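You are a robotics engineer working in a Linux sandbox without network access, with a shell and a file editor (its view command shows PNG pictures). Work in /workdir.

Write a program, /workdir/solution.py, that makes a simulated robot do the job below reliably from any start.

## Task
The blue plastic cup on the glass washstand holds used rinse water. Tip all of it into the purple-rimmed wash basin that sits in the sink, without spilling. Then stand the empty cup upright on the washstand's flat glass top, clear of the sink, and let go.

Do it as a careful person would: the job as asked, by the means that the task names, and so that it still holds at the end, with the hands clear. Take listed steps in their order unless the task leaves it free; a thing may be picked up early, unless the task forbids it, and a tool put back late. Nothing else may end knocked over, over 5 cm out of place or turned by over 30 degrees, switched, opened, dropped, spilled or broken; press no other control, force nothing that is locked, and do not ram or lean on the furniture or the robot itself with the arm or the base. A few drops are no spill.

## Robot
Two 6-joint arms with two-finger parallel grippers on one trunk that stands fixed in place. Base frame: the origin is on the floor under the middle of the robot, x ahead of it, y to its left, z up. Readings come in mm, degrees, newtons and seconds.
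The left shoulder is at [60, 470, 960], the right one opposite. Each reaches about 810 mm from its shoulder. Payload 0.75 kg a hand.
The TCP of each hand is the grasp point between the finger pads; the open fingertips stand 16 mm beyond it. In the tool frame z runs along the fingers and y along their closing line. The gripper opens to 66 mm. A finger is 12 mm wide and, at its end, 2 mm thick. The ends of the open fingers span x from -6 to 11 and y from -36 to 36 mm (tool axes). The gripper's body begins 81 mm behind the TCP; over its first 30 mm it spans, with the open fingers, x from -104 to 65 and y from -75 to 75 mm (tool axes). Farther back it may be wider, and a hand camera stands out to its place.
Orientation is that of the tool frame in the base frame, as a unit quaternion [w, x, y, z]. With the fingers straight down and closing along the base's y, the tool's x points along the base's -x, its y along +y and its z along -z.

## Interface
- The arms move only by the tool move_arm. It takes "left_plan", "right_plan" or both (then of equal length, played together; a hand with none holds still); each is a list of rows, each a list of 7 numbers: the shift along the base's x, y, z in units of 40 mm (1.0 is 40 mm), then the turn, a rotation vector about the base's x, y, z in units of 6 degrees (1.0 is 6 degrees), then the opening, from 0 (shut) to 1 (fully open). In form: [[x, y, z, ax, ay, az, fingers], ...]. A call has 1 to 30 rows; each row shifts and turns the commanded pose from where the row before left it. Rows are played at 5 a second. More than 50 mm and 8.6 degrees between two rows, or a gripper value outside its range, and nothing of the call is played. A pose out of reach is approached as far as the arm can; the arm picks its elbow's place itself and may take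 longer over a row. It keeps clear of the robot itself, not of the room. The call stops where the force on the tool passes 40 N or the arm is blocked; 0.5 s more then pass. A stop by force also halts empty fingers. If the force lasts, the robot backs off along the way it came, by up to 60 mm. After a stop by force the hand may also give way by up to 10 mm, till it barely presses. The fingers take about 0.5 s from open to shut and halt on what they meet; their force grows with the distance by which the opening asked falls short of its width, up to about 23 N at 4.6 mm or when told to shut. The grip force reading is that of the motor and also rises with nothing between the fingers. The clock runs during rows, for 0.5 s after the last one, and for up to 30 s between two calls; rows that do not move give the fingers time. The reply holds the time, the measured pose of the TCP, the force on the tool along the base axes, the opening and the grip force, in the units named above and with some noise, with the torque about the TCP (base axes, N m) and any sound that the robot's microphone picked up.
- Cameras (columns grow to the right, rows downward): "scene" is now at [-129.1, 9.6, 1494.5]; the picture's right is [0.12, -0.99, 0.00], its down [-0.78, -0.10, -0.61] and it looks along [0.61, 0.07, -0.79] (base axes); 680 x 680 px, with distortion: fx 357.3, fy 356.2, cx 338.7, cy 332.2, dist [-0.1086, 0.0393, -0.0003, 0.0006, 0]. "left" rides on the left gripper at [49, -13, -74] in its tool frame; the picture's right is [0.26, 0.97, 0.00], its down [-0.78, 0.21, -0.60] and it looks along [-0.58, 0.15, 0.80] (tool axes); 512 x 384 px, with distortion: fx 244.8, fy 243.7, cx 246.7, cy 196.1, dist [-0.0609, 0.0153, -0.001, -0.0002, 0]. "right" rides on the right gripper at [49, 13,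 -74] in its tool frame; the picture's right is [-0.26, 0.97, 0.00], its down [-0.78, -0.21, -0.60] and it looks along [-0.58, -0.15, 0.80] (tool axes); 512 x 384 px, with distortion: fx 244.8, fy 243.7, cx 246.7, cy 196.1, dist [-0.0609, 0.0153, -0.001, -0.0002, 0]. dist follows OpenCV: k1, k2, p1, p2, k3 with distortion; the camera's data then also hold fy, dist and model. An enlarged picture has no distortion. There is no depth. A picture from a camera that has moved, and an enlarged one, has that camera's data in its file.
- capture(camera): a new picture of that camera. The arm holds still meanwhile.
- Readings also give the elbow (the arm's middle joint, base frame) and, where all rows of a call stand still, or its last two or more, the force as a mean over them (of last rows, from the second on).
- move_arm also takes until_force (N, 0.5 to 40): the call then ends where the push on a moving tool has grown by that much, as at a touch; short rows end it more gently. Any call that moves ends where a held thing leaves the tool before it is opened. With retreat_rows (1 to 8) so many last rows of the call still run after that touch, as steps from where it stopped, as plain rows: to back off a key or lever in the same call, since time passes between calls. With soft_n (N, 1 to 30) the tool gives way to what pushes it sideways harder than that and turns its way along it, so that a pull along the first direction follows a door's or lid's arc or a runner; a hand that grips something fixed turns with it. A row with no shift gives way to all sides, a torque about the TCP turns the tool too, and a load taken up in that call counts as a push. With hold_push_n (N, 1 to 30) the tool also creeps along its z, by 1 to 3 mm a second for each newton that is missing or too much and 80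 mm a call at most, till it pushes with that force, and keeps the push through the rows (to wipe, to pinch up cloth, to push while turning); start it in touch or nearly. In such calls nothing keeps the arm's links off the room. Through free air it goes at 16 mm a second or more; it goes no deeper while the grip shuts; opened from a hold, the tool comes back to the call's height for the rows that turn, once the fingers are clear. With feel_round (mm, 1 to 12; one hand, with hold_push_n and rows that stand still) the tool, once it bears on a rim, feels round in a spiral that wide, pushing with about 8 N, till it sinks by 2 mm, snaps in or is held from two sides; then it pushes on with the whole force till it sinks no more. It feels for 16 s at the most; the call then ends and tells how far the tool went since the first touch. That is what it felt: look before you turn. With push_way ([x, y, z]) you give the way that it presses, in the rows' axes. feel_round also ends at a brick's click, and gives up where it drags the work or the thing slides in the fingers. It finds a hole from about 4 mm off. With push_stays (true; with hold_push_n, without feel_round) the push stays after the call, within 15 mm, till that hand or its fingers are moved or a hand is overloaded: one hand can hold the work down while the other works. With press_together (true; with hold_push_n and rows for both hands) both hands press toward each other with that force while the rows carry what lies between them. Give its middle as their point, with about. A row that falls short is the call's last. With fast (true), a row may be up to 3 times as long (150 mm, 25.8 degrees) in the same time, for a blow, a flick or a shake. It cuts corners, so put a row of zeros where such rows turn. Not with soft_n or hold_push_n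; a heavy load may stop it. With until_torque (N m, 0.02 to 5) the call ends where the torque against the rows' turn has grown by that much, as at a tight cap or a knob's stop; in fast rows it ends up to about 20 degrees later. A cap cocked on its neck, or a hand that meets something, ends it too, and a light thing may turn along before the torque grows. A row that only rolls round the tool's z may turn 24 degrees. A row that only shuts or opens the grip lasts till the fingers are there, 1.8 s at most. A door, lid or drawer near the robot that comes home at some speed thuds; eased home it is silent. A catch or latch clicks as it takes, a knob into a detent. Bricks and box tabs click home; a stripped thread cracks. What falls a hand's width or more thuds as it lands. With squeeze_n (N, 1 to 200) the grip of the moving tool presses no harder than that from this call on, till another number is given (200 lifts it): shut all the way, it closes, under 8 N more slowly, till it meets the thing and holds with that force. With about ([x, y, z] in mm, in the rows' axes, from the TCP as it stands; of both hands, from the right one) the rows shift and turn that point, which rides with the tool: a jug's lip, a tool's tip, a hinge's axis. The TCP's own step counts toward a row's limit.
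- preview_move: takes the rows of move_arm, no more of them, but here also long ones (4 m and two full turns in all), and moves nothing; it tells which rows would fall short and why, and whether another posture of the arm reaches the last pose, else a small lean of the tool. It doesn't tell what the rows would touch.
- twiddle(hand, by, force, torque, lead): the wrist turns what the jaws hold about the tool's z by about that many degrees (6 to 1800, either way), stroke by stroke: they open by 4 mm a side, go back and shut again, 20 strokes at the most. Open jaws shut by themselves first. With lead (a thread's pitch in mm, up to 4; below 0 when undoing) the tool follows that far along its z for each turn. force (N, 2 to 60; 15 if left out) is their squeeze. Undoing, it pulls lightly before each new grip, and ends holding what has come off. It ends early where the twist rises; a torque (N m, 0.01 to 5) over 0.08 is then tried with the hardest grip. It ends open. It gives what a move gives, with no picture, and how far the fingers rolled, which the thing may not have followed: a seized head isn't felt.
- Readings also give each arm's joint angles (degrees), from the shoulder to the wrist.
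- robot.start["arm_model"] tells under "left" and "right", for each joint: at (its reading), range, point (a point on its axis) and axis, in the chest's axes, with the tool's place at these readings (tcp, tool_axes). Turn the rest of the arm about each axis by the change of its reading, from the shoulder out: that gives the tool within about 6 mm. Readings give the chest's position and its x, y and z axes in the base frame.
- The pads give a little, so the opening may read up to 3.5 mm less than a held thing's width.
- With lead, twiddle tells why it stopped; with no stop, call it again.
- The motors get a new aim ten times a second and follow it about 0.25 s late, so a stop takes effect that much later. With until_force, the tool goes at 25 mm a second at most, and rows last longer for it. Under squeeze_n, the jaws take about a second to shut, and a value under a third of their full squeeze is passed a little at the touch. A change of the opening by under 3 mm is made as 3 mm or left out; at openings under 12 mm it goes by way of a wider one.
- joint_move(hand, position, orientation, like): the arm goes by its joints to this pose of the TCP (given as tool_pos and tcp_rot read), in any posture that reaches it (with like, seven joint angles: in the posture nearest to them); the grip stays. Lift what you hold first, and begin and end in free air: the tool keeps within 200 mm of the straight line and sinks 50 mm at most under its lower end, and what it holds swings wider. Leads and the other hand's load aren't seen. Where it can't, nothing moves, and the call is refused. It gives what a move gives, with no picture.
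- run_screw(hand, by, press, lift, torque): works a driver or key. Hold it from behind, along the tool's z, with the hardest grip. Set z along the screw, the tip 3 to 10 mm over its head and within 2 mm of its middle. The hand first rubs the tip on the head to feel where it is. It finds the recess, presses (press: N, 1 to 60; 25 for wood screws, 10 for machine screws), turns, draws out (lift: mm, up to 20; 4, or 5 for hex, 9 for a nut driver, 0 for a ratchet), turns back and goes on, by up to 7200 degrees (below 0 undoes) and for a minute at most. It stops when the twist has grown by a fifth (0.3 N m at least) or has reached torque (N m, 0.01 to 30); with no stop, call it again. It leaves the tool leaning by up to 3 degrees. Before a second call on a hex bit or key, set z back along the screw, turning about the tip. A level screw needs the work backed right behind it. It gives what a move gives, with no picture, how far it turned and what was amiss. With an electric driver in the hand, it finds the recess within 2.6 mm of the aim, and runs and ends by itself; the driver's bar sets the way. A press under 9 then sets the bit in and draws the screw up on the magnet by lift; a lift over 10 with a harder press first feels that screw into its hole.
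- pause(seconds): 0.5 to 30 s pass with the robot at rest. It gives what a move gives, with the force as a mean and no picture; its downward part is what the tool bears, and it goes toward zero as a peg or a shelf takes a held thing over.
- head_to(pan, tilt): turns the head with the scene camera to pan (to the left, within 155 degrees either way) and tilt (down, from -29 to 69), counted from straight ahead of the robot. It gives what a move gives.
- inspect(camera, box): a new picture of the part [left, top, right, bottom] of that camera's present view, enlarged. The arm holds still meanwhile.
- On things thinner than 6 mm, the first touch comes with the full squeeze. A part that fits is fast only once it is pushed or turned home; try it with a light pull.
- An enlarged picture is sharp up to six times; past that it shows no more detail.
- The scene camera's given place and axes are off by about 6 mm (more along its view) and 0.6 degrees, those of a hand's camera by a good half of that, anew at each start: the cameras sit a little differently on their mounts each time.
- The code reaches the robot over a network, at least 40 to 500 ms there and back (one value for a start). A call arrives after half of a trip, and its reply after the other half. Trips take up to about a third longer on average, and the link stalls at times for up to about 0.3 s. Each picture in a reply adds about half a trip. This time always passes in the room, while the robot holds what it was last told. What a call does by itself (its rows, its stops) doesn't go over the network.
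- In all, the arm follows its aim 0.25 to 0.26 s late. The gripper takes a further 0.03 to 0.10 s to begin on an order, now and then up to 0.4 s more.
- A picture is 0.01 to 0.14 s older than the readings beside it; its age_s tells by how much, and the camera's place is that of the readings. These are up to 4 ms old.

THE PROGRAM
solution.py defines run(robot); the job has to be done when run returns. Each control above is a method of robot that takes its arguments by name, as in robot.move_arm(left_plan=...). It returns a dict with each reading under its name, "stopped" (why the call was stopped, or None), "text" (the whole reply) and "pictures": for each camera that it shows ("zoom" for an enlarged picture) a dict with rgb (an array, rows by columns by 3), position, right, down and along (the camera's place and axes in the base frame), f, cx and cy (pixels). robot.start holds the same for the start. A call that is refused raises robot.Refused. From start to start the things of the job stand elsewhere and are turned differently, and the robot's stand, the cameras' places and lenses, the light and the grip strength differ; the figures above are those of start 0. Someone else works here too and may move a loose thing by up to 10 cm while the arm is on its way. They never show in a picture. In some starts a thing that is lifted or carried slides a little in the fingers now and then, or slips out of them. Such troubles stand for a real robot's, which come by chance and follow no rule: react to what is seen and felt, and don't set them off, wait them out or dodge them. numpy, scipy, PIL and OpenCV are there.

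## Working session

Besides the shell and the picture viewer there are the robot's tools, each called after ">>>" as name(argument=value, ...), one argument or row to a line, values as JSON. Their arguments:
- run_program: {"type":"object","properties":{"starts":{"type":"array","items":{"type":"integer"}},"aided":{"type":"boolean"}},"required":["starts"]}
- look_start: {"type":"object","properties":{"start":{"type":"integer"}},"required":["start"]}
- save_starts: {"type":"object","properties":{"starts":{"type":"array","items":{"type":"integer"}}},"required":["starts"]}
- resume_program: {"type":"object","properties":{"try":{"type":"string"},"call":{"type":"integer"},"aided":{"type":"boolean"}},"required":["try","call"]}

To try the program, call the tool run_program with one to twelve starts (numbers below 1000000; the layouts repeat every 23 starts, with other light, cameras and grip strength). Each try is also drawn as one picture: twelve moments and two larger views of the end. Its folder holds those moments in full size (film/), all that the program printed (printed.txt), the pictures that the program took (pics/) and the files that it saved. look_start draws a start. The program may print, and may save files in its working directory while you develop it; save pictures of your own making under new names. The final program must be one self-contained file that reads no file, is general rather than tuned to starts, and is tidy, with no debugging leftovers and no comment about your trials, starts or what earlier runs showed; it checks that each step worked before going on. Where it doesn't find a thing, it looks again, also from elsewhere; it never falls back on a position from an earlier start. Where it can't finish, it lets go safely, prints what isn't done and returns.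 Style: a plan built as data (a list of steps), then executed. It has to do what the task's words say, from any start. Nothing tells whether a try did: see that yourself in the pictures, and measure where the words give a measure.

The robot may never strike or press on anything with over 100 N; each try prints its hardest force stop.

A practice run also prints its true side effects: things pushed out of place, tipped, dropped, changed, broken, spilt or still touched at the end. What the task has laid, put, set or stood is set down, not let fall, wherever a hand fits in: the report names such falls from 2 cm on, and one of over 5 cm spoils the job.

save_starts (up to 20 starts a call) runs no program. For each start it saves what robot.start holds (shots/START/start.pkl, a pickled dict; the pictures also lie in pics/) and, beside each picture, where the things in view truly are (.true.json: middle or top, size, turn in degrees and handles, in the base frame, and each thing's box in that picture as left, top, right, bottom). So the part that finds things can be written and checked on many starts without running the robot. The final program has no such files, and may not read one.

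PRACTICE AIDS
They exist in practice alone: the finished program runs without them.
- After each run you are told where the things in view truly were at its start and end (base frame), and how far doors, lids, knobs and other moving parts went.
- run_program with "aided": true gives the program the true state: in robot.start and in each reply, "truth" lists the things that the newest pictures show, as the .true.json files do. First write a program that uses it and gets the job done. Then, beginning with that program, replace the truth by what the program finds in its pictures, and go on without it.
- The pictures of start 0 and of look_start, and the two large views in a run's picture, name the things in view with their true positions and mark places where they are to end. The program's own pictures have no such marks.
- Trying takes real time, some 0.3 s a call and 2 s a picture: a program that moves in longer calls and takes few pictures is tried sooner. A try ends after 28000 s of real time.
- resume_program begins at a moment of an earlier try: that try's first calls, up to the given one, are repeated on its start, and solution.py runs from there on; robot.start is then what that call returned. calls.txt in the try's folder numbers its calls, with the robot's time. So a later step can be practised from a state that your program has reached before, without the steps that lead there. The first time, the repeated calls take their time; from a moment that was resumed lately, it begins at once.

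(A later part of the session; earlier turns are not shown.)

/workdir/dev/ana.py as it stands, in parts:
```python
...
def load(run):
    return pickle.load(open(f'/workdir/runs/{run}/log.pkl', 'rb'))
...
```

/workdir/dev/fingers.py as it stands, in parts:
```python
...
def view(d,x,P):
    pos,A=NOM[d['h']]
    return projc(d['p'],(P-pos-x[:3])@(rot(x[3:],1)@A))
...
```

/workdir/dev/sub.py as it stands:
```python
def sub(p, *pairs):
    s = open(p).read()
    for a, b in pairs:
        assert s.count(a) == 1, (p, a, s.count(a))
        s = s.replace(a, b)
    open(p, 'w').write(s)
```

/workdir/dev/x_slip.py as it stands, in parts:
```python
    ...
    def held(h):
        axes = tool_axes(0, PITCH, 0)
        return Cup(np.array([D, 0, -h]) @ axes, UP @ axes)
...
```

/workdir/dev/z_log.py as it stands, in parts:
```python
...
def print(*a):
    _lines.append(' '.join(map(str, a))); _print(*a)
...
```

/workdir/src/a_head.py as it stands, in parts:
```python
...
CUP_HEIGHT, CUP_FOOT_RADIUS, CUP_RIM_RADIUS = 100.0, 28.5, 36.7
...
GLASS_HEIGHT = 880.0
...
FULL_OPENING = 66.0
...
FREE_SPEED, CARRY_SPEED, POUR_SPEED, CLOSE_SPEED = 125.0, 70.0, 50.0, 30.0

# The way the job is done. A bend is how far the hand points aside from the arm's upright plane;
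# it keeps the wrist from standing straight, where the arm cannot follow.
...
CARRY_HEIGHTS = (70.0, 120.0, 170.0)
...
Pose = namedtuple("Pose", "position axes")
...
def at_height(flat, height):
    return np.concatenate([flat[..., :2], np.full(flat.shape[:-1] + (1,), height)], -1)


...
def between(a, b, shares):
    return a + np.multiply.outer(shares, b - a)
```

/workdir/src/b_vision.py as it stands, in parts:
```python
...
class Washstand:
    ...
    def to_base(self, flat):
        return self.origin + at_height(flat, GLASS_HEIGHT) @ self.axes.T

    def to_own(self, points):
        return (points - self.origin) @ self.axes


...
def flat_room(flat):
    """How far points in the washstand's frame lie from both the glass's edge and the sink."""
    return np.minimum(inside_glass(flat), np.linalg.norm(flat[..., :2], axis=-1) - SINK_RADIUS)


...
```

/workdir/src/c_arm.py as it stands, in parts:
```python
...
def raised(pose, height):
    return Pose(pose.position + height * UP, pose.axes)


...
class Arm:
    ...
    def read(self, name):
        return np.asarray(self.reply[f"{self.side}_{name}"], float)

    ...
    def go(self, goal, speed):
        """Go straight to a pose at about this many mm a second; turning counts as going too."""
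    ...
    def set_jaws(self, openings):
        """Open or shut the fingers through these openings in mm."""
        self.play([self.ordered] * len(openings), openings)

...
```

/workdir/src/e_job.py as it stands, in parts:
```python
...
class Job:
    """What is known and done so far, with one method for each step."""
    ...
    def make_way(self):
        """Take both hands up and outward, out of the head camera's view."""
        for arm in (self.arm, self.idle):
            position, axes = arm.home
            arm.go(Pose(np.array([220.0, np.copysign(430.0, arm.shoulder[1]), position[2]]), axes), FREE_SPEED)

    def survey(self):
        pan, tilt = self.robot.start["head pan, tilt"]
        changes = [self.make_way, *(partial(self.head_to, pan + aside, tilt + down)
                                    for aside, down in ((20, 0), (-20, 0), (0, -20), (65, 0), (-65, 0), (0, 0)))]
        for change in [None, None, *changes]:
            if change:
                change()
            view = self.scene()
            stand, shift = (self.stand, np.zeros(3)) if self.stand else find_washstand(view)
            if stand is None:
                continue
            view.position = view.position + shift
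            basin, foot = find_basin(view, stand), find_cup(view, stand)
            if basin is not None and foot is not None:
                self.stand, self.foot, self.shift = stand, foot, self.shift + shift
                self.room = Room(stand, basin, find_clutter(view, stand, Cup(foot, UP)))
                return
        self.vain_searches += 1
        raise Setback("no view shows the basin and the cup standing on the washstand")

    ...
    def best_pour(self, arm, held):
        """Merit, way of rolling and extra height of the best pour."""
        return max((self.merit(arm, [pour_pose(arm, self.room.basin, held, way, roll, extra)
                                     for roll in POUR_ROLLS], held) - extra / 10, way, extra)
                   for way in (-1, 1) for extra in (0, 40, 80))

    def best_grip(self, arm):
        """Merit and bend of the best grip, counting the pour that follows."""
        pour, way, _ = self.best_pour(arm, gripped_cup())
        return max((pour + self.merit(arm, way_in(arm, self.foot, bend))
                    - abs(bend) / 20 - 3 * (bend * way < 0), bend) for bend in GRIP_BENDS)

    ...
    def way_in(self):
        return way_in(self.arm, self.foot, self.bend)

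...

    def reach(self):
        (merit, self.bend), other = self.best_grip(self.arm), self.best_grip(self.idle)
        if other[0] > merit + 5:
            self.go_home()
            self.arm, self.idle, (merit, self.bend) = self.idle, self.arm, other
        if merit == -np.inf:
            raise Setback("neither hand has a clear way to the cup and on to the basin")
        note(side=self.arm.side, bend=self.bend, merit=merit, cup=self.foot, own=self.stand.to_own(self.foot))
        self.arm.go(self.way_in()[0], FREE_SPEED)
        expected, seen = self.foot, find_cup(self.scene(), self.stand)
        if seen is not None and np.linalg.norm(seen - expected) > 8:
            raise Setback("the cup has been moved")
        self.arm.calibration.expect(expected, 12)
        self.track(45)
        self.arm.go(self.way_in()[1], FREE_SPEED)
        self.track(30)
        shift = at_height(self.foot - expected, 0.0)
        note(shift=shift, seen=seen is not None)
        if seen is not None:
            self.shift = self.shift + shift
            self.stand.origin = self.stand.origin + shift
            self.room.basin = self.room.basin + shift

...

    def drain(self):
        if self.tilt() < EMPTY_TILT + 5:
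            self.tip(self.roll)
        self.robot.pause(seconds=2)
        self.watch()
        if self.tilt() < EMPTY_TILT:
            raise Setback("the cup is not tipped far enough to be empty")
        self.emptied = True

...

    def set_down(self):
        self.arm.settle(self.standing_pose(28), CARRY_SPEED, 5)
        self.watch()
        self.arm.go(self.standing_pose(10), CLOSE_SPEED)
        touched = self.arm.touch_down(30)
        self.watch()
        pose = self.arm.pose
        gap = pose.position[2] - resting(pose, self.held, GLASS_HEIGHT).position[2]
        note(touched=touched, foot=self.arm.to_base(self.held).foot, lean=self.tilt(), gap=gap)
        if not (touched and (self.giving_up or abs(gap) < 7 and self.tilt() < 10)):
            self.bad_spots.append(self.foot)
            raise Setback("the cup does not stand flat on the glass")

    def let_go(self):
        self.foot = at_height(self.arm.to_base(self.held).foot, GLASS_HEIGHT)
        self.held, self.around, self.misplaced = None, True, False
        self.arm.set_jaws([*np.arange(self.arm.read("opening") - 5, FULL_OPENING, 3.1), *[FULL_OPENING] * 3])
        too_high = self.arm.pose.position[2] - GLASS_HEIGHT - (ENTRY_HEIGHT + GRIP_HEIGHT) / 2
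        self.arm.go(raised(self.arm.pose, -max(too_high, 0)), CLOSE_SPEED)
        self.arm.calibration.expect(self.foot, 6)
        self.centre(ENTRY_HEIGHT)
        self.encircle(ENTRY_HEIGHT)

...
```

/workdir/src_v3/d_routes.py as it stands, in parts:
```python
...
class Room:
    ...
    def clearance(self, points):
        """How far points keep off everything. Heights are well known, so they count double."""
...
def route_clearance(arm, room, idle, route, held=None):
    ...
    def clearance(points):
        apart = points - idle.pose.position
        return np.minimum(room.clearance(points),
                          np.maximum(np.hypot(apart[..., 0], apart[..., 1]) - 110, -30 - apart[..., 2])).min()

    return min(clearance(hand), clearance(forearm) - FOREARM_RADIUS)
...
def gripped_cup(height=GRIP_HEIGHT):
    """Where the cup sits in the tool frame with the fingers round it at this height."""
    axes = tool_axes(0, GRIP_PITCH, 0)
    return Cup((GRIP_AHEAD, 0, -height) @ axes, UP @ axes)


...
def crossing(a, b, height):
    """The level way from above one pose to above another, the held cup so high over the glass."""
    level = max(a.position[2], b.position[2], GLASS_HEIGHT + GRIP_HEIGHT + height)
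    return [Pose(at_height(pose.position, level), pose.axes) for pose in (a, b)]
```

```bash
cd /workdir && cat > dev/mc2.py <<'EOF'
"""Is there a grip wherever the cup may be moved to?"""
import pickle,sys,time
src=''.join(open('/workdir/src/'+f).read() for f in ('a_head.py','b_vision.py','c_arm.py','d_routes.py','e_job.py'))
def note(**k): pass
exec(src)
class R:
    def capture(s,camera): return s.start
for n in map(int,sys.argv[1:]):
    r=R(); r.start=pickle.load(open(f'/workdir/shots/{n}/start.pkl','rb')); j=Job(r); j.survey(); foot=j.foot
    pour={a.side:j.best_pour(a,gripped_cup()) for a in (j.arm,j.idle)}; j.best_pour=lambda a,h: pour[a.side]
    print(n,j.stand.to_own(foot).round())
    for y in range(200,-170,-16):
        row=''
        for x in range(-330,-150,10):
            p=np.array([x,y],float)
            if flat_room(p)<26 or j.room.clutter.query(p)[0]<22: row+='   .'; continue
            j.foot=j.stand.to_base(p); m=max(j.best_grip(j.arm),j.best_grip(j.idle))
            row+='  XX' if m[0]==-np.inf else f'{m[1]:4d}'
        if row.strip(' .'): print(f'{y:5d}',row)
EOF
(python3 dev/mc2.py 1 5 > out/a.txt & python3 dev/mc2.py 17 7 > out/b.txt; wait); cat out/a.txt out/b.txt
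```

```text
1 [-271.   28.  880.]
  200    .   .   .  XX   .   .   .   .   .   .   .   .   .   .   .   .   .   .
  184    .   .  XX  XX  XX  XX   .   .   .   .   .   .   .   .   .   .   .   .
  168    .   .  50  50  50  50  50  50  50   .   .   .   .   .   .   .   .   .
  152    .   .  50  50  50  50  50  50  35  35  35   .   .   .   .   .   .   .
  136    .   .  22  22  22  22  22  22  22  22  35  22  35  50   .   .   .   .
  120    .   . -22 -22 -22  22  22  22  22  22  22 -22  22   .   .   .   .   .
  104    .   .   . -22 -22 -22 -22 -22 -22 -22 -22 -35   .   .   .   .   .   .
   88    .   .   . -22 -22 -22 -22 -22 -22 -22 -35   .   .   .   .   .   .   .
   72    .   .   .   . -22 -22 -22 -22 -22 -35 -35   .   .   .   .   .   .   .
   56    .   .   .   . -22 -22 -22 -22 -22 -35   .   .   .   .   .   .   .   .
   40    .   .   .   .   . -22 -22 -22 -22 -35   .   .   .   .   .   .   .   .
   24    .   .   .   .   .   . -22 -22 -22 -35   .   .   .   .   .   .   .   .
    8    .   .   .   .   .   . -22 -22 -22 -22   .   .   .   .   .   .   .   .
   -8    .   .   .   .   .   . -22 -22 -22 -22   .   .   .   .   .   .   .   .
  -24    .   .   .   .   .   . -22 -22 -22 -22   .   .   .   .   .   .   .   .
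  -40    .   .   .   .   .   . -22 -22 -22  22   .   .   .   .   .   .   .   .
  -56    .   .   .   .   .   .   . -22 -22  22   .   .   .   .   .   .   .   .
  -72    .   .   .   .   .   .   . -22 -22  22  35   .   .   .   .   .   .   .
  -88    .   .   .   .   .   .   . -22 -22 -22  35   .   .   .   .   .   .   .
 -104    .   .   .   .   .   .   .   . -22 -22  22  50   .   .   .   .   .   .
 -120    .   .   .   .   .   .   .   .   . -22  22  50  50   .   .   .   .   .
 -136    .   .   .   .   .   .   .   .   .   . -22  22  50  50   .   .   .   .
 -152    .   .   .   .   .   .   .   .   .   .   .   .  35  50 -22   .   .   .
 -168    .   .   .   .   .   .   .   .   .   .   .   .   .   .   . -22 -22   .
5 [-257.   23.  880.]
  200    .   .   .  XX  XX   .   .   .   .   .   .   .   .   .   .   .   .   .
  184    .   .  XX  XX  XX  XX  XX   .   .   .   .   .   .   .   .   .   .   .
  168    .   .  50  50  50  50  50  50  50   .   .   .   .   .   .   .   .   .
  152    .   .  35  35  35  35  35  35  50  50  50  50  50   .   .   .   .   .
  136    .   .  22  22  22  22  22  22  22  22  22  22  22  22   .   .   .   .
  120    .   . -22 -22 -22 -22 -22 -22  22  22 -22 -22 -22   .   .   .   .   .
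  104    .   .   . -22 -22 -22 -22 -22 -22 -22 -35 -35   .   .   .   .   .   .
   88    .   .   . -22 -22 -22 -22 -22 -22 -35 -35   .   .   .   .   .   .   .
   72    .   .   .   . -22 -22 -22 -22 -22 -35 -50   .   .   .   .   .   .   .
   56    .   .   .   . -22 -22 -22 -22 -22 -50   .   .   .   .   .   .   .   .
   40    .   .   .   .   . -22 -22 -22 -22 -50   .   .   .   .   .   .   .   .
   24    .   .   .   .   .   . -22 -22 -22 -35   .   .   .   .   .   .   .   .
    8    .   .   .   .   .   . -22 -22 -22 -22   .   .   .   .   .   .   .   .
   -8    .   .   .   .   .   . -22 -22 -22 -22   .   .   .   .   .   .   .   .
  -24    .   .   .   .   .   . -22 -22 -22 -22   .   .   .   .   .   .   .   .
  -40    .   .   .   .   .   . -22 -22 -22 -22   .   .   .   .   .   .   .   .
  -56    .   .   .   .   .   .   . -22 -22 -22   .   .   .   .   .   .   .   .
  -72    .   .   .   .   .   .   . -22 -22 -22  22   .   .   .   .   .   .   .
  -88    .   .   .   .   .   .   . -22 -22 -22  22   .   .   .   .   .   .   .
 -104    .   .   .   .   .   .   .   . -22 -22  22  35   .   .   .   .   .   .
 -120    .   .   .   .   .   .   .   .   . -22 -22  22  50   .   .   .   .   .
 -136    .   .   .   .   .   .   .   .   .   . -22  22  35  50   .   .   .   .
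 -152    .   .   .   .   .   .   .   .   .   .   .   .  22  50  50   .   .   .
 -168    .   .   .   .   .   .   .   .   .   .   .   .   .   .   .  50 -22   .
17 [-269.   19.  880.]
  200    .   .   .  XX   .   .   .   .   .   .   .   .   .   .   .   .   .   .
  184    .   .  XX  XX  XX  XX   .   .   .   .   .   .   .   .   .   .   .   .
  168    .   .  50  50  50  50  50   .   .   .   .   .   .   .   .   .   .   .
  152    .   .  50  50  50  50  50  50   .   .   .   .   .   .   .   .   .   .
  136    .   .  22  22  22  22  22  22  22  50  50  50  50  50   .   .   .   .
  120    .   .  22  22  22  22  22  22  22  35  22  22  22   .   .   .   .   .
  104    .   .   . -22 -22 -22 -22 -22 -22 -22 -22 -22   .   .   .   .   .   .
   88    .   .   . -22 -22 -22 -22 -22 -22 -22 -22   .   .   .   .   .   .   .
   72    .   .   .   . -22 -22 -22 -22 -22 -22 -35   .   .   .   .   .   .   .
   56    .   .   .   . -22 -22 -22 -22 -22 -22   .   .   .   .   .   .   .   .
   40    .   .   .   .   . -22 -22 -22 -22 -22   .   .   .   .   .   .   .   .
   24    .   .   .   .   .   . -22 -22 -22 -22   .   .   .   .   .   .   .   .
    8    .   .   .   .   .   . -22 -22 -22 -22   .   .   .   .   .   .   .   .
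   -8    .   .   .   .   .   . -22 -22 -22 -22   .   .   .   .   .   .   .   .
  -24    .   .   .   .   .   . -22 -22 -22  22   .   .   .   .   .   .   .   .
  -40    .   .   .   .   .   . -22 -22 -22  22   .   .   .   .   .   .   .   .
  -56    .   .   .   .   .   .   . -22 -22  22   .   .   .   .   .   .   .   .
  -72    .   .   .   .   .   .   . -22 -22  22  35   .   .   .   .   .   .   .
  -88    .   .   .   .   .   .   . -22 -22  22  35   .   .   .   .   .   .   .
 -104    .   .   .   .   .   .   .   .  22  35  22  50   .   .   .   .   .   .
 -120    .   .   .   .   .   .   .   .   .  22  50  35  50   .   .   .   .   .
 -136    .   .   .   .   .   .   .   .   .   . -22  50  50  50   .   .   .   .
 -152    .   .   .   .   .   .   .   .   .   .   .   .  50  50  50   .   .   .
 -168    .   .   .   .   .   .   .   .   .   .   .   .   .   .   .  50  22   .
7 [-273.   66.  880.]
  200    .   .   .  XX  XX  XX  XX  XX  XX   .   .   .   .   .   .   .   .   .
  184    .   .  XX  XX  XX  XX  XX  XX  XX   .   .   .   .   .   .   .   .   .
  168    .   .  XX  XX  XX  XX  XX  XX  XX   .   .   .   .   .   .   .   .   .
  152    .   .  XX  XX  XX  XX  XX -22  XX  XX   .   .   .   .   .   .   .   .
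  136    .   .  XX  XX  XX -22 -22 -22 -35 -35 -50 -50 -50 -50   .   .   .   .
  120    .   .  XX -22 -22 -22 -22 -22 -35 -50 -50 -50 -50   .   .   .   .   .
  104    .   .   .  22  22  22 -22 -35 -35 -50 -50 -50   .   .   .   .   .   .
   88    .   .   .  22  22 -22 -22 -35 -35 -35 -50   .   .   .   .   .   .   .
   72    .   .   .   .  35 -22 -22 -35 -35 -35 -50   .   .   .   .   .   .   .
   56    .   .   .   . -22 -22 -22 -35 -35 -35   .   .   .   .   .   .   .   .
   40    .   .   .   .   . -22 -22 -35 -35 -35   .   .   .   .   .   .   .   .
   24    .   .   .   .   .   . -22 -35 -22 -35   .   .   .   .   .   .   .   .
    8    .   .   .   .   .   . -22 -22 -22 -35   .   .   .   .   .   .   .   .
   -8    .   .   .   .   .   . -22 -22 -22 -22   .   .   .   .   .   .   .   .
  -24    .   .   .   .   .   . -22 -22 -22 -22   .   .   .   .   .   .   .   .
  -40    .   .   .   .   .   . -22 -22 -22 -22   .   .   .   .   .   .   .   .
  -56    .   .   .   .   .   .   . -22 -22 -22   .   .   .   .   .   .   .   .
  -72    .   .   .   .   .   .   . -22 -22 -22 -22   .   .   .   .   .   .   .
  -88    .   .   .   .   .   .   . -22 -22 -22 -22   .   .   .   .   .   .   .
 -104    .   .   .   .   .   .   .   . -22 -22 -22 -22   .   .   .   .   .   .
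 -120    .   .   .   .   .   .   .   .   . -22 -22  22 -22   .   .   .   .   .
 -136    .   .   .   .   .   .   .   .   .   .  22  22  22  22   .   .   .   .
 -152    .   .   .   .   .   .   .   .   .   .   .   .  22  22  22   .   .   .
 -168    .   .   .   .   .   .   .   .   .   .   .   .   .   .   .  22  22   .
```

```bash
cd /workdir && cat > dev/final.sh <<'EOF'
cd /workdir; cat src/a_head.py src/b_vision.py src/c_arm.py src/d_routes.py src/e_job.py | grep -vE '^\s+note\(' > solution.py; python3 -m py_compile solution.py
EOF
sh dev/final.sh; grep -n "note" solution.py; python3 -m pyflakes solution.py 2>&1 | head; awk 'length>112 {print FILENAME": "FNR": "length}' solution.py; wc solution.py; python3 - <<'EOF'
import ast,re,collections
s=open('/workdir/solution.py').read(); t=ast.parse(s)
c=collections.Counter(re.findall(r'\w+',s))
names=[n.name for n in ast.walk(t) if isinstance(n,(ast.FunctionDef,ast.ClassDef))]+[n.id for n in ast.walk(t) if isinstance(n,ast.Name) and isinstance(n.ctx,ast.Store)]+[n.attr for n in ast.walk(t) if isinstance(n,ast.Attribute) and isinstance(n.ctx,ast.Store)]+[a.asname or a.name for n in ast.walk(t) if isinstance(n,(ast.Import,ast.ImportFrom)) for a in n.names]
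print({n for n in names if c[n]<2})
for f in ast.walk(t):
    if isinstance(f,ast.FunctionDef):
        st={n.id for n in ast.walk(f) if isinstance(n,ast.Name) and isinstance(n.ctx,ast.Store)}|{a.arg for a in f.args.args}; ld={n.id for n in ast.walk(f) if isinstance(n,ast.Name) and isinstance(n.ctx,ast.Load)}
        if st-ld-{'_'}: print(f.name,st-ld)
EOF
```

```text
python3.13: No module named pyflakes
solution.py: 491: 114
solution.py: 848: 113
solution.py: 899: 119
solution.py: 907: 114
 1133  6415 54065 solution.py
{'run'}
```

```bash
cd /workdir && awk 'length>108 {print FNR": "length": "$0}' solution.py
```

```text
124: 111:     """A picture freed of its camera's tint. The camera is placed in the base frame unless a place is given."""
357: 111:     points, ahead = (np.vstack([between(f[a], f[b], shares + more) for f in FINGERS for a, b, shares in edges])
491: 114:         points += [held.foot + CUP_FOOT_RADIUS * ring, held.foot + CUP_HEIGHT * held.axis + CUP_RIM_RADIUS * ring]
529: 110:             return np.r_[weights @ (values - self.belief), (foot - at_height(values[6:], GLASS_HEIGHT)) / 2.0,
550: 109:         self.told_mount = (view.position - self.home.position) @ self.home.axes, self.home.axes.T @ view.axes
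564: 109:         return Pose(self.read("tool_pos"), Rotation.from_quat(np.roll(self.read("tcp_rot"), -1)).as_matrix())
659: 109:         """Sink in short steps until the hand no longer follows, then ease off; False if it meets nothing."""
736: 110:                           np.maximum(np.hypot(apart[..., 0], apart[..., 1]) - 110, -30 - apart[..., 2])).min()
825: 111:                  ("the cup has not been seen upright on the glass, clear of the sink", not self.seen_standing)]
843: 111:             arm.go(Pose(np.array([220.0, np.copysign(430.0, arm.shoulder[1]), position[2]]), axes), FREE_SPEED)
848: 113:                                     for aside, down in ((20, 0), (-20, 0), (0, -20), (65, 0), (-65, 0), (0, 0)))]
899: 119:                 merit = self.merit(self.arm, [*way_in(self.arm, foot, bend)[1:], down, raised(down, CARRY_HEIGHTS[0])])
907: 114:         merit, height = max((self.merit(self.arm, crossing(self.arm.pose, goal, height), self.held) - height / 50,
1079: 109:         self.arm.set_jaws([*np.arange(self.arm.read("opening") - 5, FULL_OPENING, 3.1), *[FULL_OPENING] * 3])
```

```bash
cd /workdir && python3 - <<'EOF'
import sys; sys.path.insert(0,'dev')
from sub import sub
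sub('src/a_head.py',
('''# The way the job is done. A bend''','''# Looking again: where the hands wait, and the head's turns (aside, down) from where it began.
WAITING_AHEAD, WAITING_ASIDE = 220.0, 430.0
HEAD_TURNS = ((20, 0), (-20, 0), (0, -20), (65, 0), (-65, 0), (0, 0))

# The way the job is done. A bend'''))
sub('src/b_vision.py',
('''    """A picture freed of its camera's tint. The camera is placed in the base frame unless a place is given."""''',
 '''    """A picture freed of its camera's tint, seen from the given place or that in the base frame."""'''),
('''    points, ahead = (np.vstack([between(f[a], f[b], shares + more) for f in FINGERS for a, b, shares in edges])
                     for more in (0, 0.01))
''','''    points, ahead = (np.vstack([between(finger[a], finger[b], shares + more)
                                for finger in FINGERS for a, b, shares in edges]) for more in (0, 0.01))
'''))
sub('src/c_arm.py',
('''        points += [held.foot + CUP_FOOT_RADIUS * ring, held.foot + CUP_HEIGHT * held.axis + CUP_RIM_RADIUS * ring]
''','''        points += [held.foot + CUP_FOOT_RADIUS * ring,
                   held.foot + CUP_HEIGHT * held.axis + CUP_RIM_RADIUS * ring]
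'''),
('''            return np.r_[weights @ (values - self.belief), (foot - at_height(values[6:], GLASS_HEIGHT)) / 2.0,
                         np.degrees(axis[:2]) / 0.9]
''','''            return np.r_[weights @ (values - self.belief),
                         (foot - at_height(values[6:], GLASS_HEIGHT)) / 2.0, np.degrees(axis[:2]) / 0.9]
'''),
('''        self.told_mount = (view.position - self.home.position) @ self.home.axes, self.home.axes.T @ view.axes
''','''        position, axes = self.home
        self.told_mount = (view.position - position) @ axes, axes.T @ view.axes
'''),
('''        return Pose(self.read("tool_pos"), Rotation.from_quat(np.roll(self.read("tcp_rot"), -1)).as_matrix())
''','''        rotation = Rotation.from_quat(np.roll(self.read("tcp_rot"), -1))
        return Pose(self.read("tool_pos"), rotation.as_matrix())
'''),
('''"""Sink in short steps until the hand no longer follows, then ease off; False if it meets nothing."""''',
 '''"""Sink in short steps until the hand no longer follows, and ease off; False if nothing is met."""'''))
sub('src/d_routes.py',
('''        return np.minimum(room.clearance(points),
                          np.maximum(np.hypot(apart[..., 0], apart[..., 1]) - 110, -30 - apart[..., 2])).min()
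''','''        off_idle = np.maximum(np.hypot(apart[..., 0], apart[..., 1]) - 110, -30 - apart[..., 2])
        return np.minimum(room.clearance(points), off_idle).min()
'''))
sub('src/e_job.py',
('''("the cup has not been seen upright on the glass, clear of the sink", not self.seen_standing)]''',
 '''("the cup is not seen upright on the glass, clear of the sink", not self.seen_standing)]'''),
('''            position, axes = arm.home
            arm.go(Pose(np.array([220.0, np.copysign(430.0, arm.shoulder[1]), position[2]]), axes), FREE_SPEED)
''','''            place = np.array([WAITING_AHEAD, np.copysign(WAITING_ASIDE, arm.shoulder[1])])
            arm.go(Pose(at_height(place, arm.home.position[2]), arm.home.axes), FREE_SPEED)
'''),
('''    def survey(self):
        pan, tilt = self.robot.start["head pan, tilt"]
        changes = [self.make_way, *(partial(self.head_to, pan + aside, tilt + down)
                                    for aside, down in ((20, 0), (-20, 0), (0, -20), (65, 0), (-65, 0), (0, 0)))]
        for change in [None, None, *changes]:
''','''    def survey(self):
        """Find washstand, basin and cup: look twice, then with the hands aside and the head turned."""
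        pan, tilt = self.robot.start["head pan, tilt"]
        head_turns = [partial(self.head_to, pan + aside, tilt + down) for aside, down in HEAD_TURNS]
        for change in [None, None, self.make_way, *head_turns]:
'''),
('''                merit = self.merit(self.arm, [*way_in(self.arm, foot, bend)[1:], down, raised(down, CARRY_HEIGHTS[0])])
                merit += roominess - abs(bend - self.bend) / 15
''','''                route = [*way_in(self.arm, foot, bend)[1:], down, raised(down, CARRY_HEIGHTS[0])]
                merit = self.merit(self.arm, route) + roominess - abs(bend - self.bend) / 15
'''),
('''        merit, height = max((self.merit(self.arm, crossing(self.arm.pose, goal, height), self.held) - height / 50,
                             height) for height in CARRY_HEIGHTS)
        return merit, crossing(self.arm.pose, goal, height)
''','''        routes = {height: crossing(self.arm.pose, goal, height) for height in CARRY_HEIGHTS}
        merit, height = max((self.merit(self.arm, route, self.held) - height / 50, height)
                            for height, route in routes.items())
        return merit, routes[height]
'''),
('''        self.arm.set_jaws([*np.arange(self.arm.read("opening") - 5, FULL_OPENING, 3.1), *[FULL_OPENING] * 3])
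''','''        easing = np.arange(self.arm.read("opening") - 5, FULL_OPENING, 3.1)
        self.arm.set_jaws([*easing, *[FULL_OPENING] * 3])
'''),
('''    def let_go(self):
''','''    def let_go(self):
        """Open the fingers, and sink them to where the cup is narrow enough to draw them off."""
'''),
('''    def set_down(self):
''','''    def set_down(self):
        """Lower the cup until the glass bears it."""
'''),
('''    def drain(self):
''','''    def drain(self):
        """Hold the cup mouth down, and see that it is tipped too far to keep any water."""
'''),
('''    def reach(self):
''','''    def reach(self):
        """Choose the hand, and see the cup from above with its camera."""
'''))
EOF
python3 dev/fake.py 302 7 && sh dev/build.sh && echo built
```

```text
Done: the water is in the basin, and the empty cup stands on the glass.
302 t 107 calls 37 cup [321.6 291.1 880. ] joints [ -42.3  -47.6   92.2 -129.    17.3  -34.6] [  2.4  23.6 160.1   1.3 106.7 134.3] step [ 2.   5.3  5.6  9.9  6.4 10.4]
Done: the water is in the basin, and the empty cup stands on the glass.
7 t 105 calls 37 cup [380.4 -23.8 880.1] joints [ 18.1 -11.2  60.6 -83.7  10.2 -83.1] [ 63.5  33.2 137.5 142.9 107.8  97.4] step [ 4.6  3.   5.  22.3  7.2 25. ]
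built
```

>>> run_program(
  starts=[500,501,502,503,504,505,506,507,508,509,510,511],
)

```text
start 500: the program ran to its end; ended at 133 s after 71 calls; force stops 0; side effects: none; picture: runs/033_start500/film.png
truly, at the start (base frame, mm): plastic cup middle [349.0, 269.0, 930.0], turned -57.0 degrees; purple-rimmed wash basin middle [522.0, 72.0, 846.0], turned -42.0 degrees; amber glass washstand middle [548.0, 77.0, 490.0], turned -45.0 degrees; wiping rag middle [542.0, 347.0, 896.0], its own corners [[482.0, 432.0, 881.0], [467.0, 356.0, 890.0], [586.0, 291.0, 887.0], [573.0, 332.0, 883.0]], 38% lying open
truly, at the end (base frame, mm): plastic cup middle [393.0, 307.0, 930.0], turned -45.0 degrees; purple-rimmed wash basin middle [522.0, 72.0, 846.0], turned -42.0 degrees; amber glass washstand middle [548.0, 77.0, 490.0], turned -45.0 degrees; wiping rag middle [542.0, 347.0, 896.0], its own corners [[482.0, 432.0, 881.0], [467.0, 356.0, 890.0], [586.0, 291.0, 887.0], [573.0, 332.0, 883.0]], 38% lying open
truly, parts that move: low wall tap lever turns from 0 (shut) to 80 (open) degrees: 0 at the start, 0 to 0 on the way, 0 at the end; mixer collar turns from -60 (shut) to 60 (open) degrees: 50.2 at the start, 50.2 to 50.2 on the way, 50.2 at the end; mixer lever turns from 0 (shut) to 28 (open) degrees: -0 at the start, -0 to -0 on the way, -0 at the end
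Done: the water is in the basin, and the empty cup stands on the glass.

start 501: the program ran to its end; ended at 150 s after 80 calls; force stops 0; side effects: none; picture: runs/033_start501/film.png
truly, at the start (base frame, mm): plastic cup middle [359.0, 332.0, 930.0], turned -6.0 degrees; purple-rimmed wash basin middle [486.0, 107.0, 846.0], turned -42.0 degrees; amber glass washstand middle [512.0, 113.0, 490.0], turned -45.0 degrees; wiping rag middle [507.0, 383.0, 896.0], its own corners [[447.0, 468.0, 881.0], [431.0, 391.0, 890.0], [551.0, 327.0, 887.0], [537.0, 367.0, 883.0]], 38% lying open; animal print curtain middle [590.0, 324.0, 1465.0], its own corners [[341.0, 540.0, 1137.0], [836.0, 89.0, 1131.0], [849.0, 62.0, 1800.0], [356.0, 554.0, 1800.0]], 5% lying open
truly, at the end (base frame, mm): plastic cup middle [358.0, 340.0, 930.0], turned -4.0 degrees; purple-rimmed wash basin middle [486.0, 107.0, 846.0], turned -42.0 degrees; amber glass washstand middle [512.0, 113.0, 490.0], turned -45.0 degrees; wiping rag middle [507.0, 383.0, 896.0], its own corners [[447.0, 468.0, 881.0], [431.0, 391.0, 890.0], [551.0, 327.0, 887.0], [537.0, 367.0, 883.0]], 38% lying open; animal print curtain middle [590.0, 324.0, 1465.0], its own corners [[341.0, 540.0, 1137.0], [836.0, 89.0, 1131.0], [849.0, 62.0, 1800.0], [356.0, 554.0, 1800.0]], 5% lying open
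truly, parts that move: mixer lever turns from 0 (shut) to 28 (open) degrees: -0 at the start, -0 to -0 on the way, -0 at the end; mixer collar turns from -60 (shut) to 60 (open) degrees: 50.2 at the start, 50.2 to 50.2 on the way, 50.2 at the end; low wall tap lever turns from 0 (shut) to 80 (open) degrees: 0 at the start, 0 to 0 on the way, 0 at the end
Done: the water is in the basin, and the empty cup stands on the glass.

start 502: the program ran to its end; ended at 159 s after 78 calls; force stops 0; side effects: none; picture: runs/033_start502/film.png
truly, at the start (base frame, mm): plastic cup middle [344.0, 323.0, 930.0], turned -135.0 degrees; purple-rimmed wash basin middle [486.0, 107.0, 846.0], turned -42.0 degrees; amber glass washstand middle [512.0, 113.0, 490.0], turned -45.0 degrees; wiping rag middle [507.0, 383.0, 896.0], its own corners [[447.0, 468.0, 881.0], [431.0, 391.0, 890.0], [551.0, 327.0, 887.0], [537.0, 367.0, 883.0]], 38% lying open; animal print curtain middle [590.0, 324.0, 1465.0], its own corners [[341.0, 540.0, 1137.0], [836.0, 89.0, 1131.0], [849.0, 62.0, 1800.0], [356.0, 554.0, 1800.0]], 5% lying open
truly, at the end (base frame, mm): plastic cup middle [359.0, 340.0, 930.0], turned -132.0 degrees; purple-rimmed wash basin middle [486.0, 107.0, 846.0], turned -42.0 degrees; amber glass washstand middle [512.0, 113.0, 490.0], turned -45.0 degrees; wiping rag middle [507.0, 383.0, 896.0], its own corners [[447.0, 468.0, 881.0], [431.0, 391.0, 890.0], [551.0, 327.0, 887.0], [537.0, 367.0, 883.0]], 38% lying open; animal print curtain middle [590.0, 324.0, 1465.0], its own corners [[341.0, 540.0, 1137.0], [836.0, 89.0, 1131.0], [849.0, 62.0, 1800.0], [356.0, 554.0, 1800.0]], 5% lying open
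truly, parts that move: low wall tap lever turns from 0 (shut) to 80 (open) degrees: 0 at the start, 0 to 0 on the way, 0 at the end; mixer collar turns from -60 (shut) to 60 (open) degrees: 50.2 at the start, 50.2 to 50.2 on the way, 50.2 at the end; mixer lever turns from 0 (shut) to 28 (open) degrees: -0 at the start, -0 to -0 on the way, -0 at the end
Done: the water is in the basin, and the empty cup stands on the glass.

start 503: the program ran to its end; ended at 132 s after 67 calls; force stops 0; side effects: none; picture: runs/033_start503/film.png
truly, at the start (base frame, mm): plastic cup middle [358.0, 371.0, 930.0], turned 57.0 degrees; purple-rimmed wash basin middle [486.0, 107.0, 846.0], turned -42.0 degrees; amber glass washstand middle [512.0, 113.0, 490.0], turned -45.0 degrees; wiping rag middle [507.0, 383.0, 896.0], its own corners [[447.0, 468.0, 881.0], [431.0, 391.0, 890.0], [551.0, 327.0, 887.0], [537.0, 367.0, 883.0]], 38% lying open; animal print curtain middle [590.0, 324.0, 1465.0], its own corners [[341.0, 540.0, 1137.0], [836.0, 89.0, 1131.0], [849.0, 62.0, 1800.0], [356.0, 554.0, 1800.0]], 5% lying open
truly, at the end (base frame, mm): plastic cup middle [367.0, 361.0, 930.0], turned 48.0 degrees; purple-rimmed wash basin middle [486.0, 107.0, 846.0], turned -42.0 degrees; amber glass washstand middle [512.0, 113.0, 490.0], turned -45.0 degrees; wiping rag middle [507.0, 383.0, 896.0], its own corners [[447.0, 468.0, 881.0], [431.0, 391.0, 890.0], [551.0, 327.0, 887.0], [537.0, 367.0, 883.0]], 38% lying open; animal print curtain middle [590.0, 324.0, 1465.0], its own corners [[341.0, 540.0, 1137.0], [836.0, 89.0, 1131.0], [849.0, 62.0, 1800.0], [356.0, 554.0, 1800.0]], 5% lying open
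truly, parts that move: low wall tap lever turns from 0 (shut) to 80 (open) degrees: 0 at the start, 0 to 0 on the way, 0 at the end; mixer collar turns from -60 (shut) to 60 (open) degrees: 50.2 at the start, 50.2 to 50.2 on the way, 50.2 at the end; mixer lever turns from 0 (shut) to 28 (open) degrees: -0 at the start, -0 to -0 on the way, -0 at the end
Done: the water is in the basin, and the empty cup stands on the glass.

start 504: the program ran to its end; ended at 146 s after 76 calls; force stops 0; side effects: none; picture: runs/033_start504/film.png
truly, at the start (base frame, mm): plastic cup middle [363.0, 323.0, 930.0], turned 16.0 degrees; purple-rimmed wash basin middle [486.0, 107.0, 846.0], turned -42.0 degrees; amber glass washstand middle [512.0, 113.0, 490.0], turned -45.0 degrees; wiping rag middle [507.0, 383.0, 896.0], its own corners [[447.0, 468.0, 881.0], [431.0, 391.0, 890.0], [551.0, 327.0, 887.0], [537.0, 367.0, 883.0]], 38% lying open; animal print curtain middle [590.0, 324.0, 1465.0], its own corners [[341.0, 540.0, 1137.0], [836.0, 89.0, 1131.0], [849.0, 62.0, 1800.0], [356.0, 554.0, 1800.0]], 5% lying open
truly, at the end (base frame, mm): plastic cup middle [358.0, 338.0, 930.0], turned 18.0 degrees; purple-rimmed wash basin middle [486.0, 107.0, 846.0], turned -42.0 degrees; amber glass washstand middle [512.0, 113.0, 490.0], turned -45.0 degrees; wiping rag middle [507.0, 383.0, 896.0], its own corners [[447.0, 468.0, 881.0], [431.0, 391.0, 890.0], [551.0, 327.0, 887.0], [537.0, 367.0, 883.0]], 38% lying open; animal print curtain middle [590.0, 324.0, 1465.0], its own corners [[341.0, 540.0, 1137.0], [836.0, 89.0, 1131.0], [849.0, 62.0, 1800.0], [356.0, 554.0, 1800.0]], 5% lying open
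truly, parts that move: mixer lever turns from 0 (shut) to 28 (open) degrees: -0 at the start, -0 to -0 on the way, -0 at the end; mixer collar turns from -60 (shut) to 60 (open) degrees: 50.2 at the start, 50.2 to 50.2 on the way, 50.2 at the end; low wall tap lever turns from 0 (shut) to 80 (open) degrees: 0 at the start, 0 to 0 on the way, 0 at the end
Done: the water is in the basin, and the empty cup stands on the glass.

start 505: the program ran to its end; ended at 129 s after 79 calls; force stops 0; side effects: none; picture: runs/033_start505/film.png
truly, at the start (base frame, mm): plastic cup middle [419.0, 332.0, 930.0], turned -44.0 degrees; purple-rimmed wash basin middle [522.0, 72.0, 846.0], turned -42.0 degrees; amber glass washstand middle [548.0, 77.0, 490.0], turned -45.0 degrees; wiping rag middle [542.0, 347.0, 896.0], its own corners [[482.0, 432.0, 881.0], [467.0, 356.0, 890.0], [586.0, 291.0, 887.0], [573.0, 332.0, 883.0]], 38% lying open; animal print curtain middle [625.0, 289.0, 1465.0], its own corners [[377.0, 504.0, 1137.0], [871.0, 53.0, 1131.0], [885.0, 26.0, 1800.0], [392.0, 519.0, 1800.0]], 5% lying open
truly, at the end (base frame, mm): plastic cup middle [419.0, 329.0, 930.0], turned -39.0 degrees; purple-rimmed wash basin middle [522.0, 72.0, 846.0], turned -42.0 degrees; amber glass washstand middle [548.0, 77.0, 490.0], turned -45.0 degrees; wiping rag middle [542.0, 347.0, 896.0], its own corners [[482.0, 432.0, 881.0], [467.0, 356.0, 890.0], [586.0, 291.0, 887.0], [573.0, 332.0, 883.0]], 38% lying open; animal print curtain middle [625.0, 289.0, 1465.0], its own corners [[377.0, 504.0, 1137.0], [871.0, 53.0, 1131.0], [885.0, 26.0, 1800.0], [392.0, 519.0, 1800.0]], 5% lying open
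truly, parts that move: mixer lever turns from 0 (shut) to 28 (open) degrees: -0 at the start, -0 to -0 on the way, -0 at the end; mixer collar turns from -60 (shut) to 60 (open) degrees: 50.2 at the start, 50.2 to 50.2 on the way, 50.2 at the end; low wall tap lever turns from 0 (shut) to 80 (open) degrees: 0 at the start, 0 to 0 on the way, 0 at the end
Done: the water is in the basin, and the empty cup stands on the glass.

start 506: the program ran to its end; ended at 138 s after 71 calls; force stops 0; side effects: none; picture: runs/033_start506/film.png
truly, at the start (base frame, mm): plastic cup middle [364.0, 377.0, 930.0], turned 59.0 degrees; purple-rimmed wash basin middle [486.0, 107.0, 846.0], turned -42.0 degrees; amber glass washstand middle [512.0, 113.0, 490.0], turned -45.0 degrees; wiping rag middle [507.0, 383.0, 896.0], its own corners [[447.0, 468.0, 881.0], [431.0, 391.0, 890.0], [551.0, 327.0, 887.0], [537.0, 367.0, 883.0]], 38% lying open; animal print curtain middle [590.0, 324.0, 1465.0], its own corners [[341.0, 540.0, 1137.0], [836.0, 89.0, 1131.0], [849.0, 62.0, 1800.0], [356.0, 554.0, 1800.0]], 5% lying open
truly, at the end (base frame, mm): plastic cup middle [379.0, 368.0, 930.0], turned 49.0 degrees; purple-rimmed wash basin middle [486.0, 107.0, 846.0], turned -42.0 degrees; amber glass washstand middle [512.0, 113.0, 490.0], turned -45.0 degrees; wiping rag middle [507.0, 383.0, 896.0], its own corners [[447.0, 468.0, 881.0], [431.0, 391.0, 890.0], [551.0, 327.0, 887.0], [537.0, 367.0, 883.0]], 38% lying open; animal print curtain middle [590.0, 324.0, 1465.0], its own corners [[341.0, 540.0, 1137.0], [836.0, 89.0, 1131.0], [849.0, 62.0, 1800.0], [356.0, 554.0, 1800.0]], 5% lying open
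truly, parts that move: low wall tap lever turns from 0 (shut) to 80 (open) degrees: 0 at the start, 0 to 0 on the way, 0 at the end; mixer collar turns from -60 (shut) to 60 (open) degrees: 50.2 at the start, 50.2 to 50.2 on the way, 50.2 at the end; mixer lever turns from 0 (shut) to 28 (open) degrees: -0 at the start, -0 to -0 on the way, -0 at the end
Done: the water is in the basin, and the empty cup stands on the glass.

start 507: the program ran to its end; ended at 135 s after 79 calls; force stops 0; side effects: none; picture: runs/033_start507/film.png
truly, at the start (base frame, mm): plastic cup middle [319.0, 312.0, 930.0], turned 41.0 degrees; purple-rimmed wash basin middle [486.0, 107.0, 846.0], turned -42.0 degrees; amber glass washstand middle [512.0, 113.0, 490.0], turned -45.0 degrees; wiping rag middle [507.0, 383.0, 896.0], its own corners [[447.0, 468.0, 881.0], [431.0, 391.0, 890.0], [551.0, 327.0, 887.0], [537.0, 367.0, 883.0]], 38% lying open; animal print curtain middle [590.0, 324.0, 1465.0], its own corners [[341.0, 540.0, 1137.0], [836.0, 89.0, 1131.0], [849.0, 62.0, 1800.0], [356.0, 554.0, 1800.0]], 5% lying open
truly, at the end (base frame, mm): plastic cup middle [360.0, 343.0, 930.0], turned 49.0 degrees; purple-rimmed wash basin middle [486.0, 107.0, 846.0], turned -42.0 degrees; amber glass washstand middle [512.0, 113.0, 490.0], turned -45.0 degrees; wiping rag middle [507.0, 383.0, 896.0], its own corners [[447.0, 468.0, 881.0], [431.0, 391.0, 890.0], [551.0, 327.0, 887.0], [537.0, 367.0, 883.0]], 38% lying open; animal print curtain middle [590.0, 324.0, 1465.0], its own corners [[341.0, 540.0, 1137.0], [836.0, 89.0, 1131.0], [849.0, 62.0, 1800.0], [356.0, 554.0, 1800.0]], 5% lying open
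truly, parts that move: low wall tap lever turns from 0 (shut) to 80 (open) degrees: 0 at the start, 0 to 0 on the way, 0 at the end; mixer lever turns from 0 (shut) to 28 (open) degrees: -0 at the start, -0 to -0 on the way, -0 at the end; mixer collar turns from -60 (shut) to 60 (open) degrees: 50.2 at the start, 50.2 to 50.2 on the way, 50.2 at the end
Done: the water is in the basin, and the empty cup stands on the glass.

start 508: the program ran to its end; ended at 159 s after 77 calls; force stops 0; side effects: none; picture: runs/033_start508/film.png
truly, at the start (base frame, mm): plastic cup middle [402.0, 318.0, 930.0], turned -36.0 degrees; purple-rimmed wash basin middle [522.0, 72.0, 846.0], turned -42.0 degrees; amber glass washstand middle [548.0, 77.0, 490.0], turned -45.0 degrees; wiping rag middle [542.0, 347.0, 896.0], its own corners [[482.0, 432.0, 881.0], [467.0, 356.0, 890.0], [586.0, 291.0, 887.0], [573.0, 332.0, 883.0]], 38% lying open
truly, at the end (base frame, mm): plastic cup middle [410.0, 319.0, 930.0], turned -37.0 degrees; purple-rimmed wash basin middle [522.0, 72.0, 846.0], turned -42.0 degrees; amber glass washstand middle [548.0, 77.0, 490.0], turned -45.0 degrees; wiping rag middle [542.0, 347.0, 896.0], its own corners [[482.0, 432.0, 881.0], [467.0, 356.0, 890.0], [586.0, 291.0, 887.0], [573.0, 332.0, 883.0]], 38% lying open
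truly, parts that move: mixer collar turns from -60 (shut) to 60 (open) degrees: 50.2 at the start, 50.2 to 50.2 on the way, 50.2 at the end; mixer lever turns from 0 (shut) to 28 (open) degrees: -0 at the start, -0 to -0 on the way, -0 at the end; low wall tap lever turns from 0 (shut) to 80 (open) degrees: 0 at the start, 0 to 0 on the way, 0 at the end
Done: the water is in the basin, and the empty cup stands on the glass.

start 509: the program ran to its end; ended at 127 s after 67 calls; force stops 0; side effects: none; picture: runs/033_start509/film.png
truly, at the start (base frame, mm): plastic cup middle [378.0, 371.0, 930.0], turned -49.0 degrees; purple-rimmed wash basin middle [486.0, 107.0, 846.0], turned -42.0 degrees; amber glass washstand middle [512.0, 113.0, 490.0], turned -45.0 degrees; wiping rag middle [507.0, 383.0, 896.0], its own corners [[447.0, 468.0, 881.0], [431.0, 391.0, 890.0], [551.0, 327.0, 887.0], [537.0, 367.0, 883.0]], 38% lying open; animal print curtain middle [590.0, 324.0, 1465.0], its own corners [[341.0, 540.0, 1137.0], [836.0, 89.0, 1131.0], [849.0, 62.0, 1800.0], [356.0, 554.0, 1800.0]], 5% lying open
truly, at the end (base frame, mm): plastic cup middle [378.0, 366.0, 930.0], turned -56.0 degrees; purple-rimmed wash basin middle [486.0, 107.0, 846.0], turned -42.0 degrees; amber glass washstand middle [512.0, 113.0, 490.0], turned -45.0 degrees; wiping rag middle [507.0, 383.0, 896.0], its own corners [[447.0, 468.0, 881.0], [431.0, 391.0, 890.0], [551.0, 327.0, 887.0], [537.0, 367.0, 883.0]], 38% lying open; animal print curtain middle [590.0, 324.0, 1465.0], its own corners [[341.0, 540.0, 1137.0], [836.0, 89.0, 1131.0], [849.0, 62.0, 1800.0], [356.0, 554.0, 1800.0]], 5% lying open
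truly, parts that move: mixer collar turns from -60 (shut) to 60 (open) degrees: 50.2 at the start, 50.2 to 50.2 on the way, 50.2 at the end; mixer lever turns from 0 (shut) to 28 (open) degrees: -0 at the start, -0 to -0 on the way, -0 at the end; low wall tap lever turns from 0 (shut) to 80 (open) degrees: 0 at the start, 0 to 0 on the way, 0 at the end
Done: the water is in the basin, and the empty cup stands on the glass.

start 510: the program ran to its end; ended at 128 s after 71 calls; force stops 0; side effects: none; picture: runs/033_start510/film.png
truly, at the start (base frame, mm): plastic cup middle [342.0, 332.0, 930.0], turned 87.0 degrees; purple-rimmed wash basin middle [486.0, 107.0, 846.0], turned -42.0 degrees; amber glass washstand middle [512.0, 113.0, 490.0], turned -45.0 degrees; wiping rag middle [507.0, 383.0, 896.0], its own corners [[447.0, 468.0, 881.0], [431.0, 391.0, 890.0], [551.0, 327.0, 887.0], [537.0, 367.0, 883.0]], 38% lying open
truly, at the end (base frame, mm): plastic cup middle [361.0, 344.0, 930.0], turned 92.0 degrees; purple-rimmed wash basin middle [486.0, 107.0, 846.0], turned -42.0 degrees; amber glass washstand middle [512.0, 113.0, 490.0], turned -45.0 degrees; wiping rag middle [507.0, 383.0, 896.0], its own corners [[447.0, 468.0, 881.0], [431.0, 391.0, 890.0], [551.0, 327.0, 887.0], [537.0, 367.0, 883.0]], 38% lying open
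truly, parts that move: low wall tap lever turns from 0 (shut) to 80 (open) degrees: 0 at the start, 0 to 0 on the way, 0 at the end; mixer collar turns from -60 (shut) to 60 (open) degrees: 50.2 at the start, 50.2 to 50.2 on the way, 50.2 at the end; mixer lever turns from 0 (shut) to 28 (open) degrees: -0 at the start, -0 to -0 on the way, -0 at the end
Done: the water is in the basin, and the empty cup stands on the glass.

start 511: the program ran to its end; ended at 159 s after 83 calls; force stops 0; side effects: none; picture: runs/033_start511/film.png
truly, at the start (base frame, mm): plastic cup middle [394.0, 301.0, 930.0], turned 98.0 degrees; purple-rimmed wash basin middle [557.0, 107.0, 846.0], turned -42.0 degrees; amber glass washstand middle [583.0, 113.0, 490.0], turned -45.0 degrees; wiping rag middle [577.0, 383.0, 896.0], its own corners [[518.0, 468.0, 881.0], [502.0, 391.0, 890.0], [621.0, 327.0, 887.0], [608.0, 367.0, 883.0]], 38% lying open
truly, at the end (base frame, mm): plastic cup middle [431.0, 342.0, 930.0], turned 104.0 degrees; purple-rimmed wash basin middle [557.0, 107.0, 846.0], turned -42.0 degrees; amber glass washstand middle [583.0, 113.0, 490.0], turned -45.0 degrees; wiping rag middle [577.0, 383.0, 896.0], its own corners [[518.0, 468.0, 881.0], [502.0, 391.0, 890.0], [621.0, 327.0, 887.0], [608.0, 367.0, 883.0]], 38% lying open
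truly, parts that move: low wall tap lever turns from 0 (shut) to 80 (open) degrees: 0 at the start, 0 to 0 on the way, 0 at the end; mixer collar turns from -60 (shut) to 60 (open) degrees: 50.2 at the start, 50.2 to 50.2 on the way, 50.2 at the end; mixer lever turns from 0 (shut) to 28 (open) degrees: -0 at the start, -0 to -0 on the way, -0 at the end
Done: the water is in the basin, and the empty cup stands on the glass.
```

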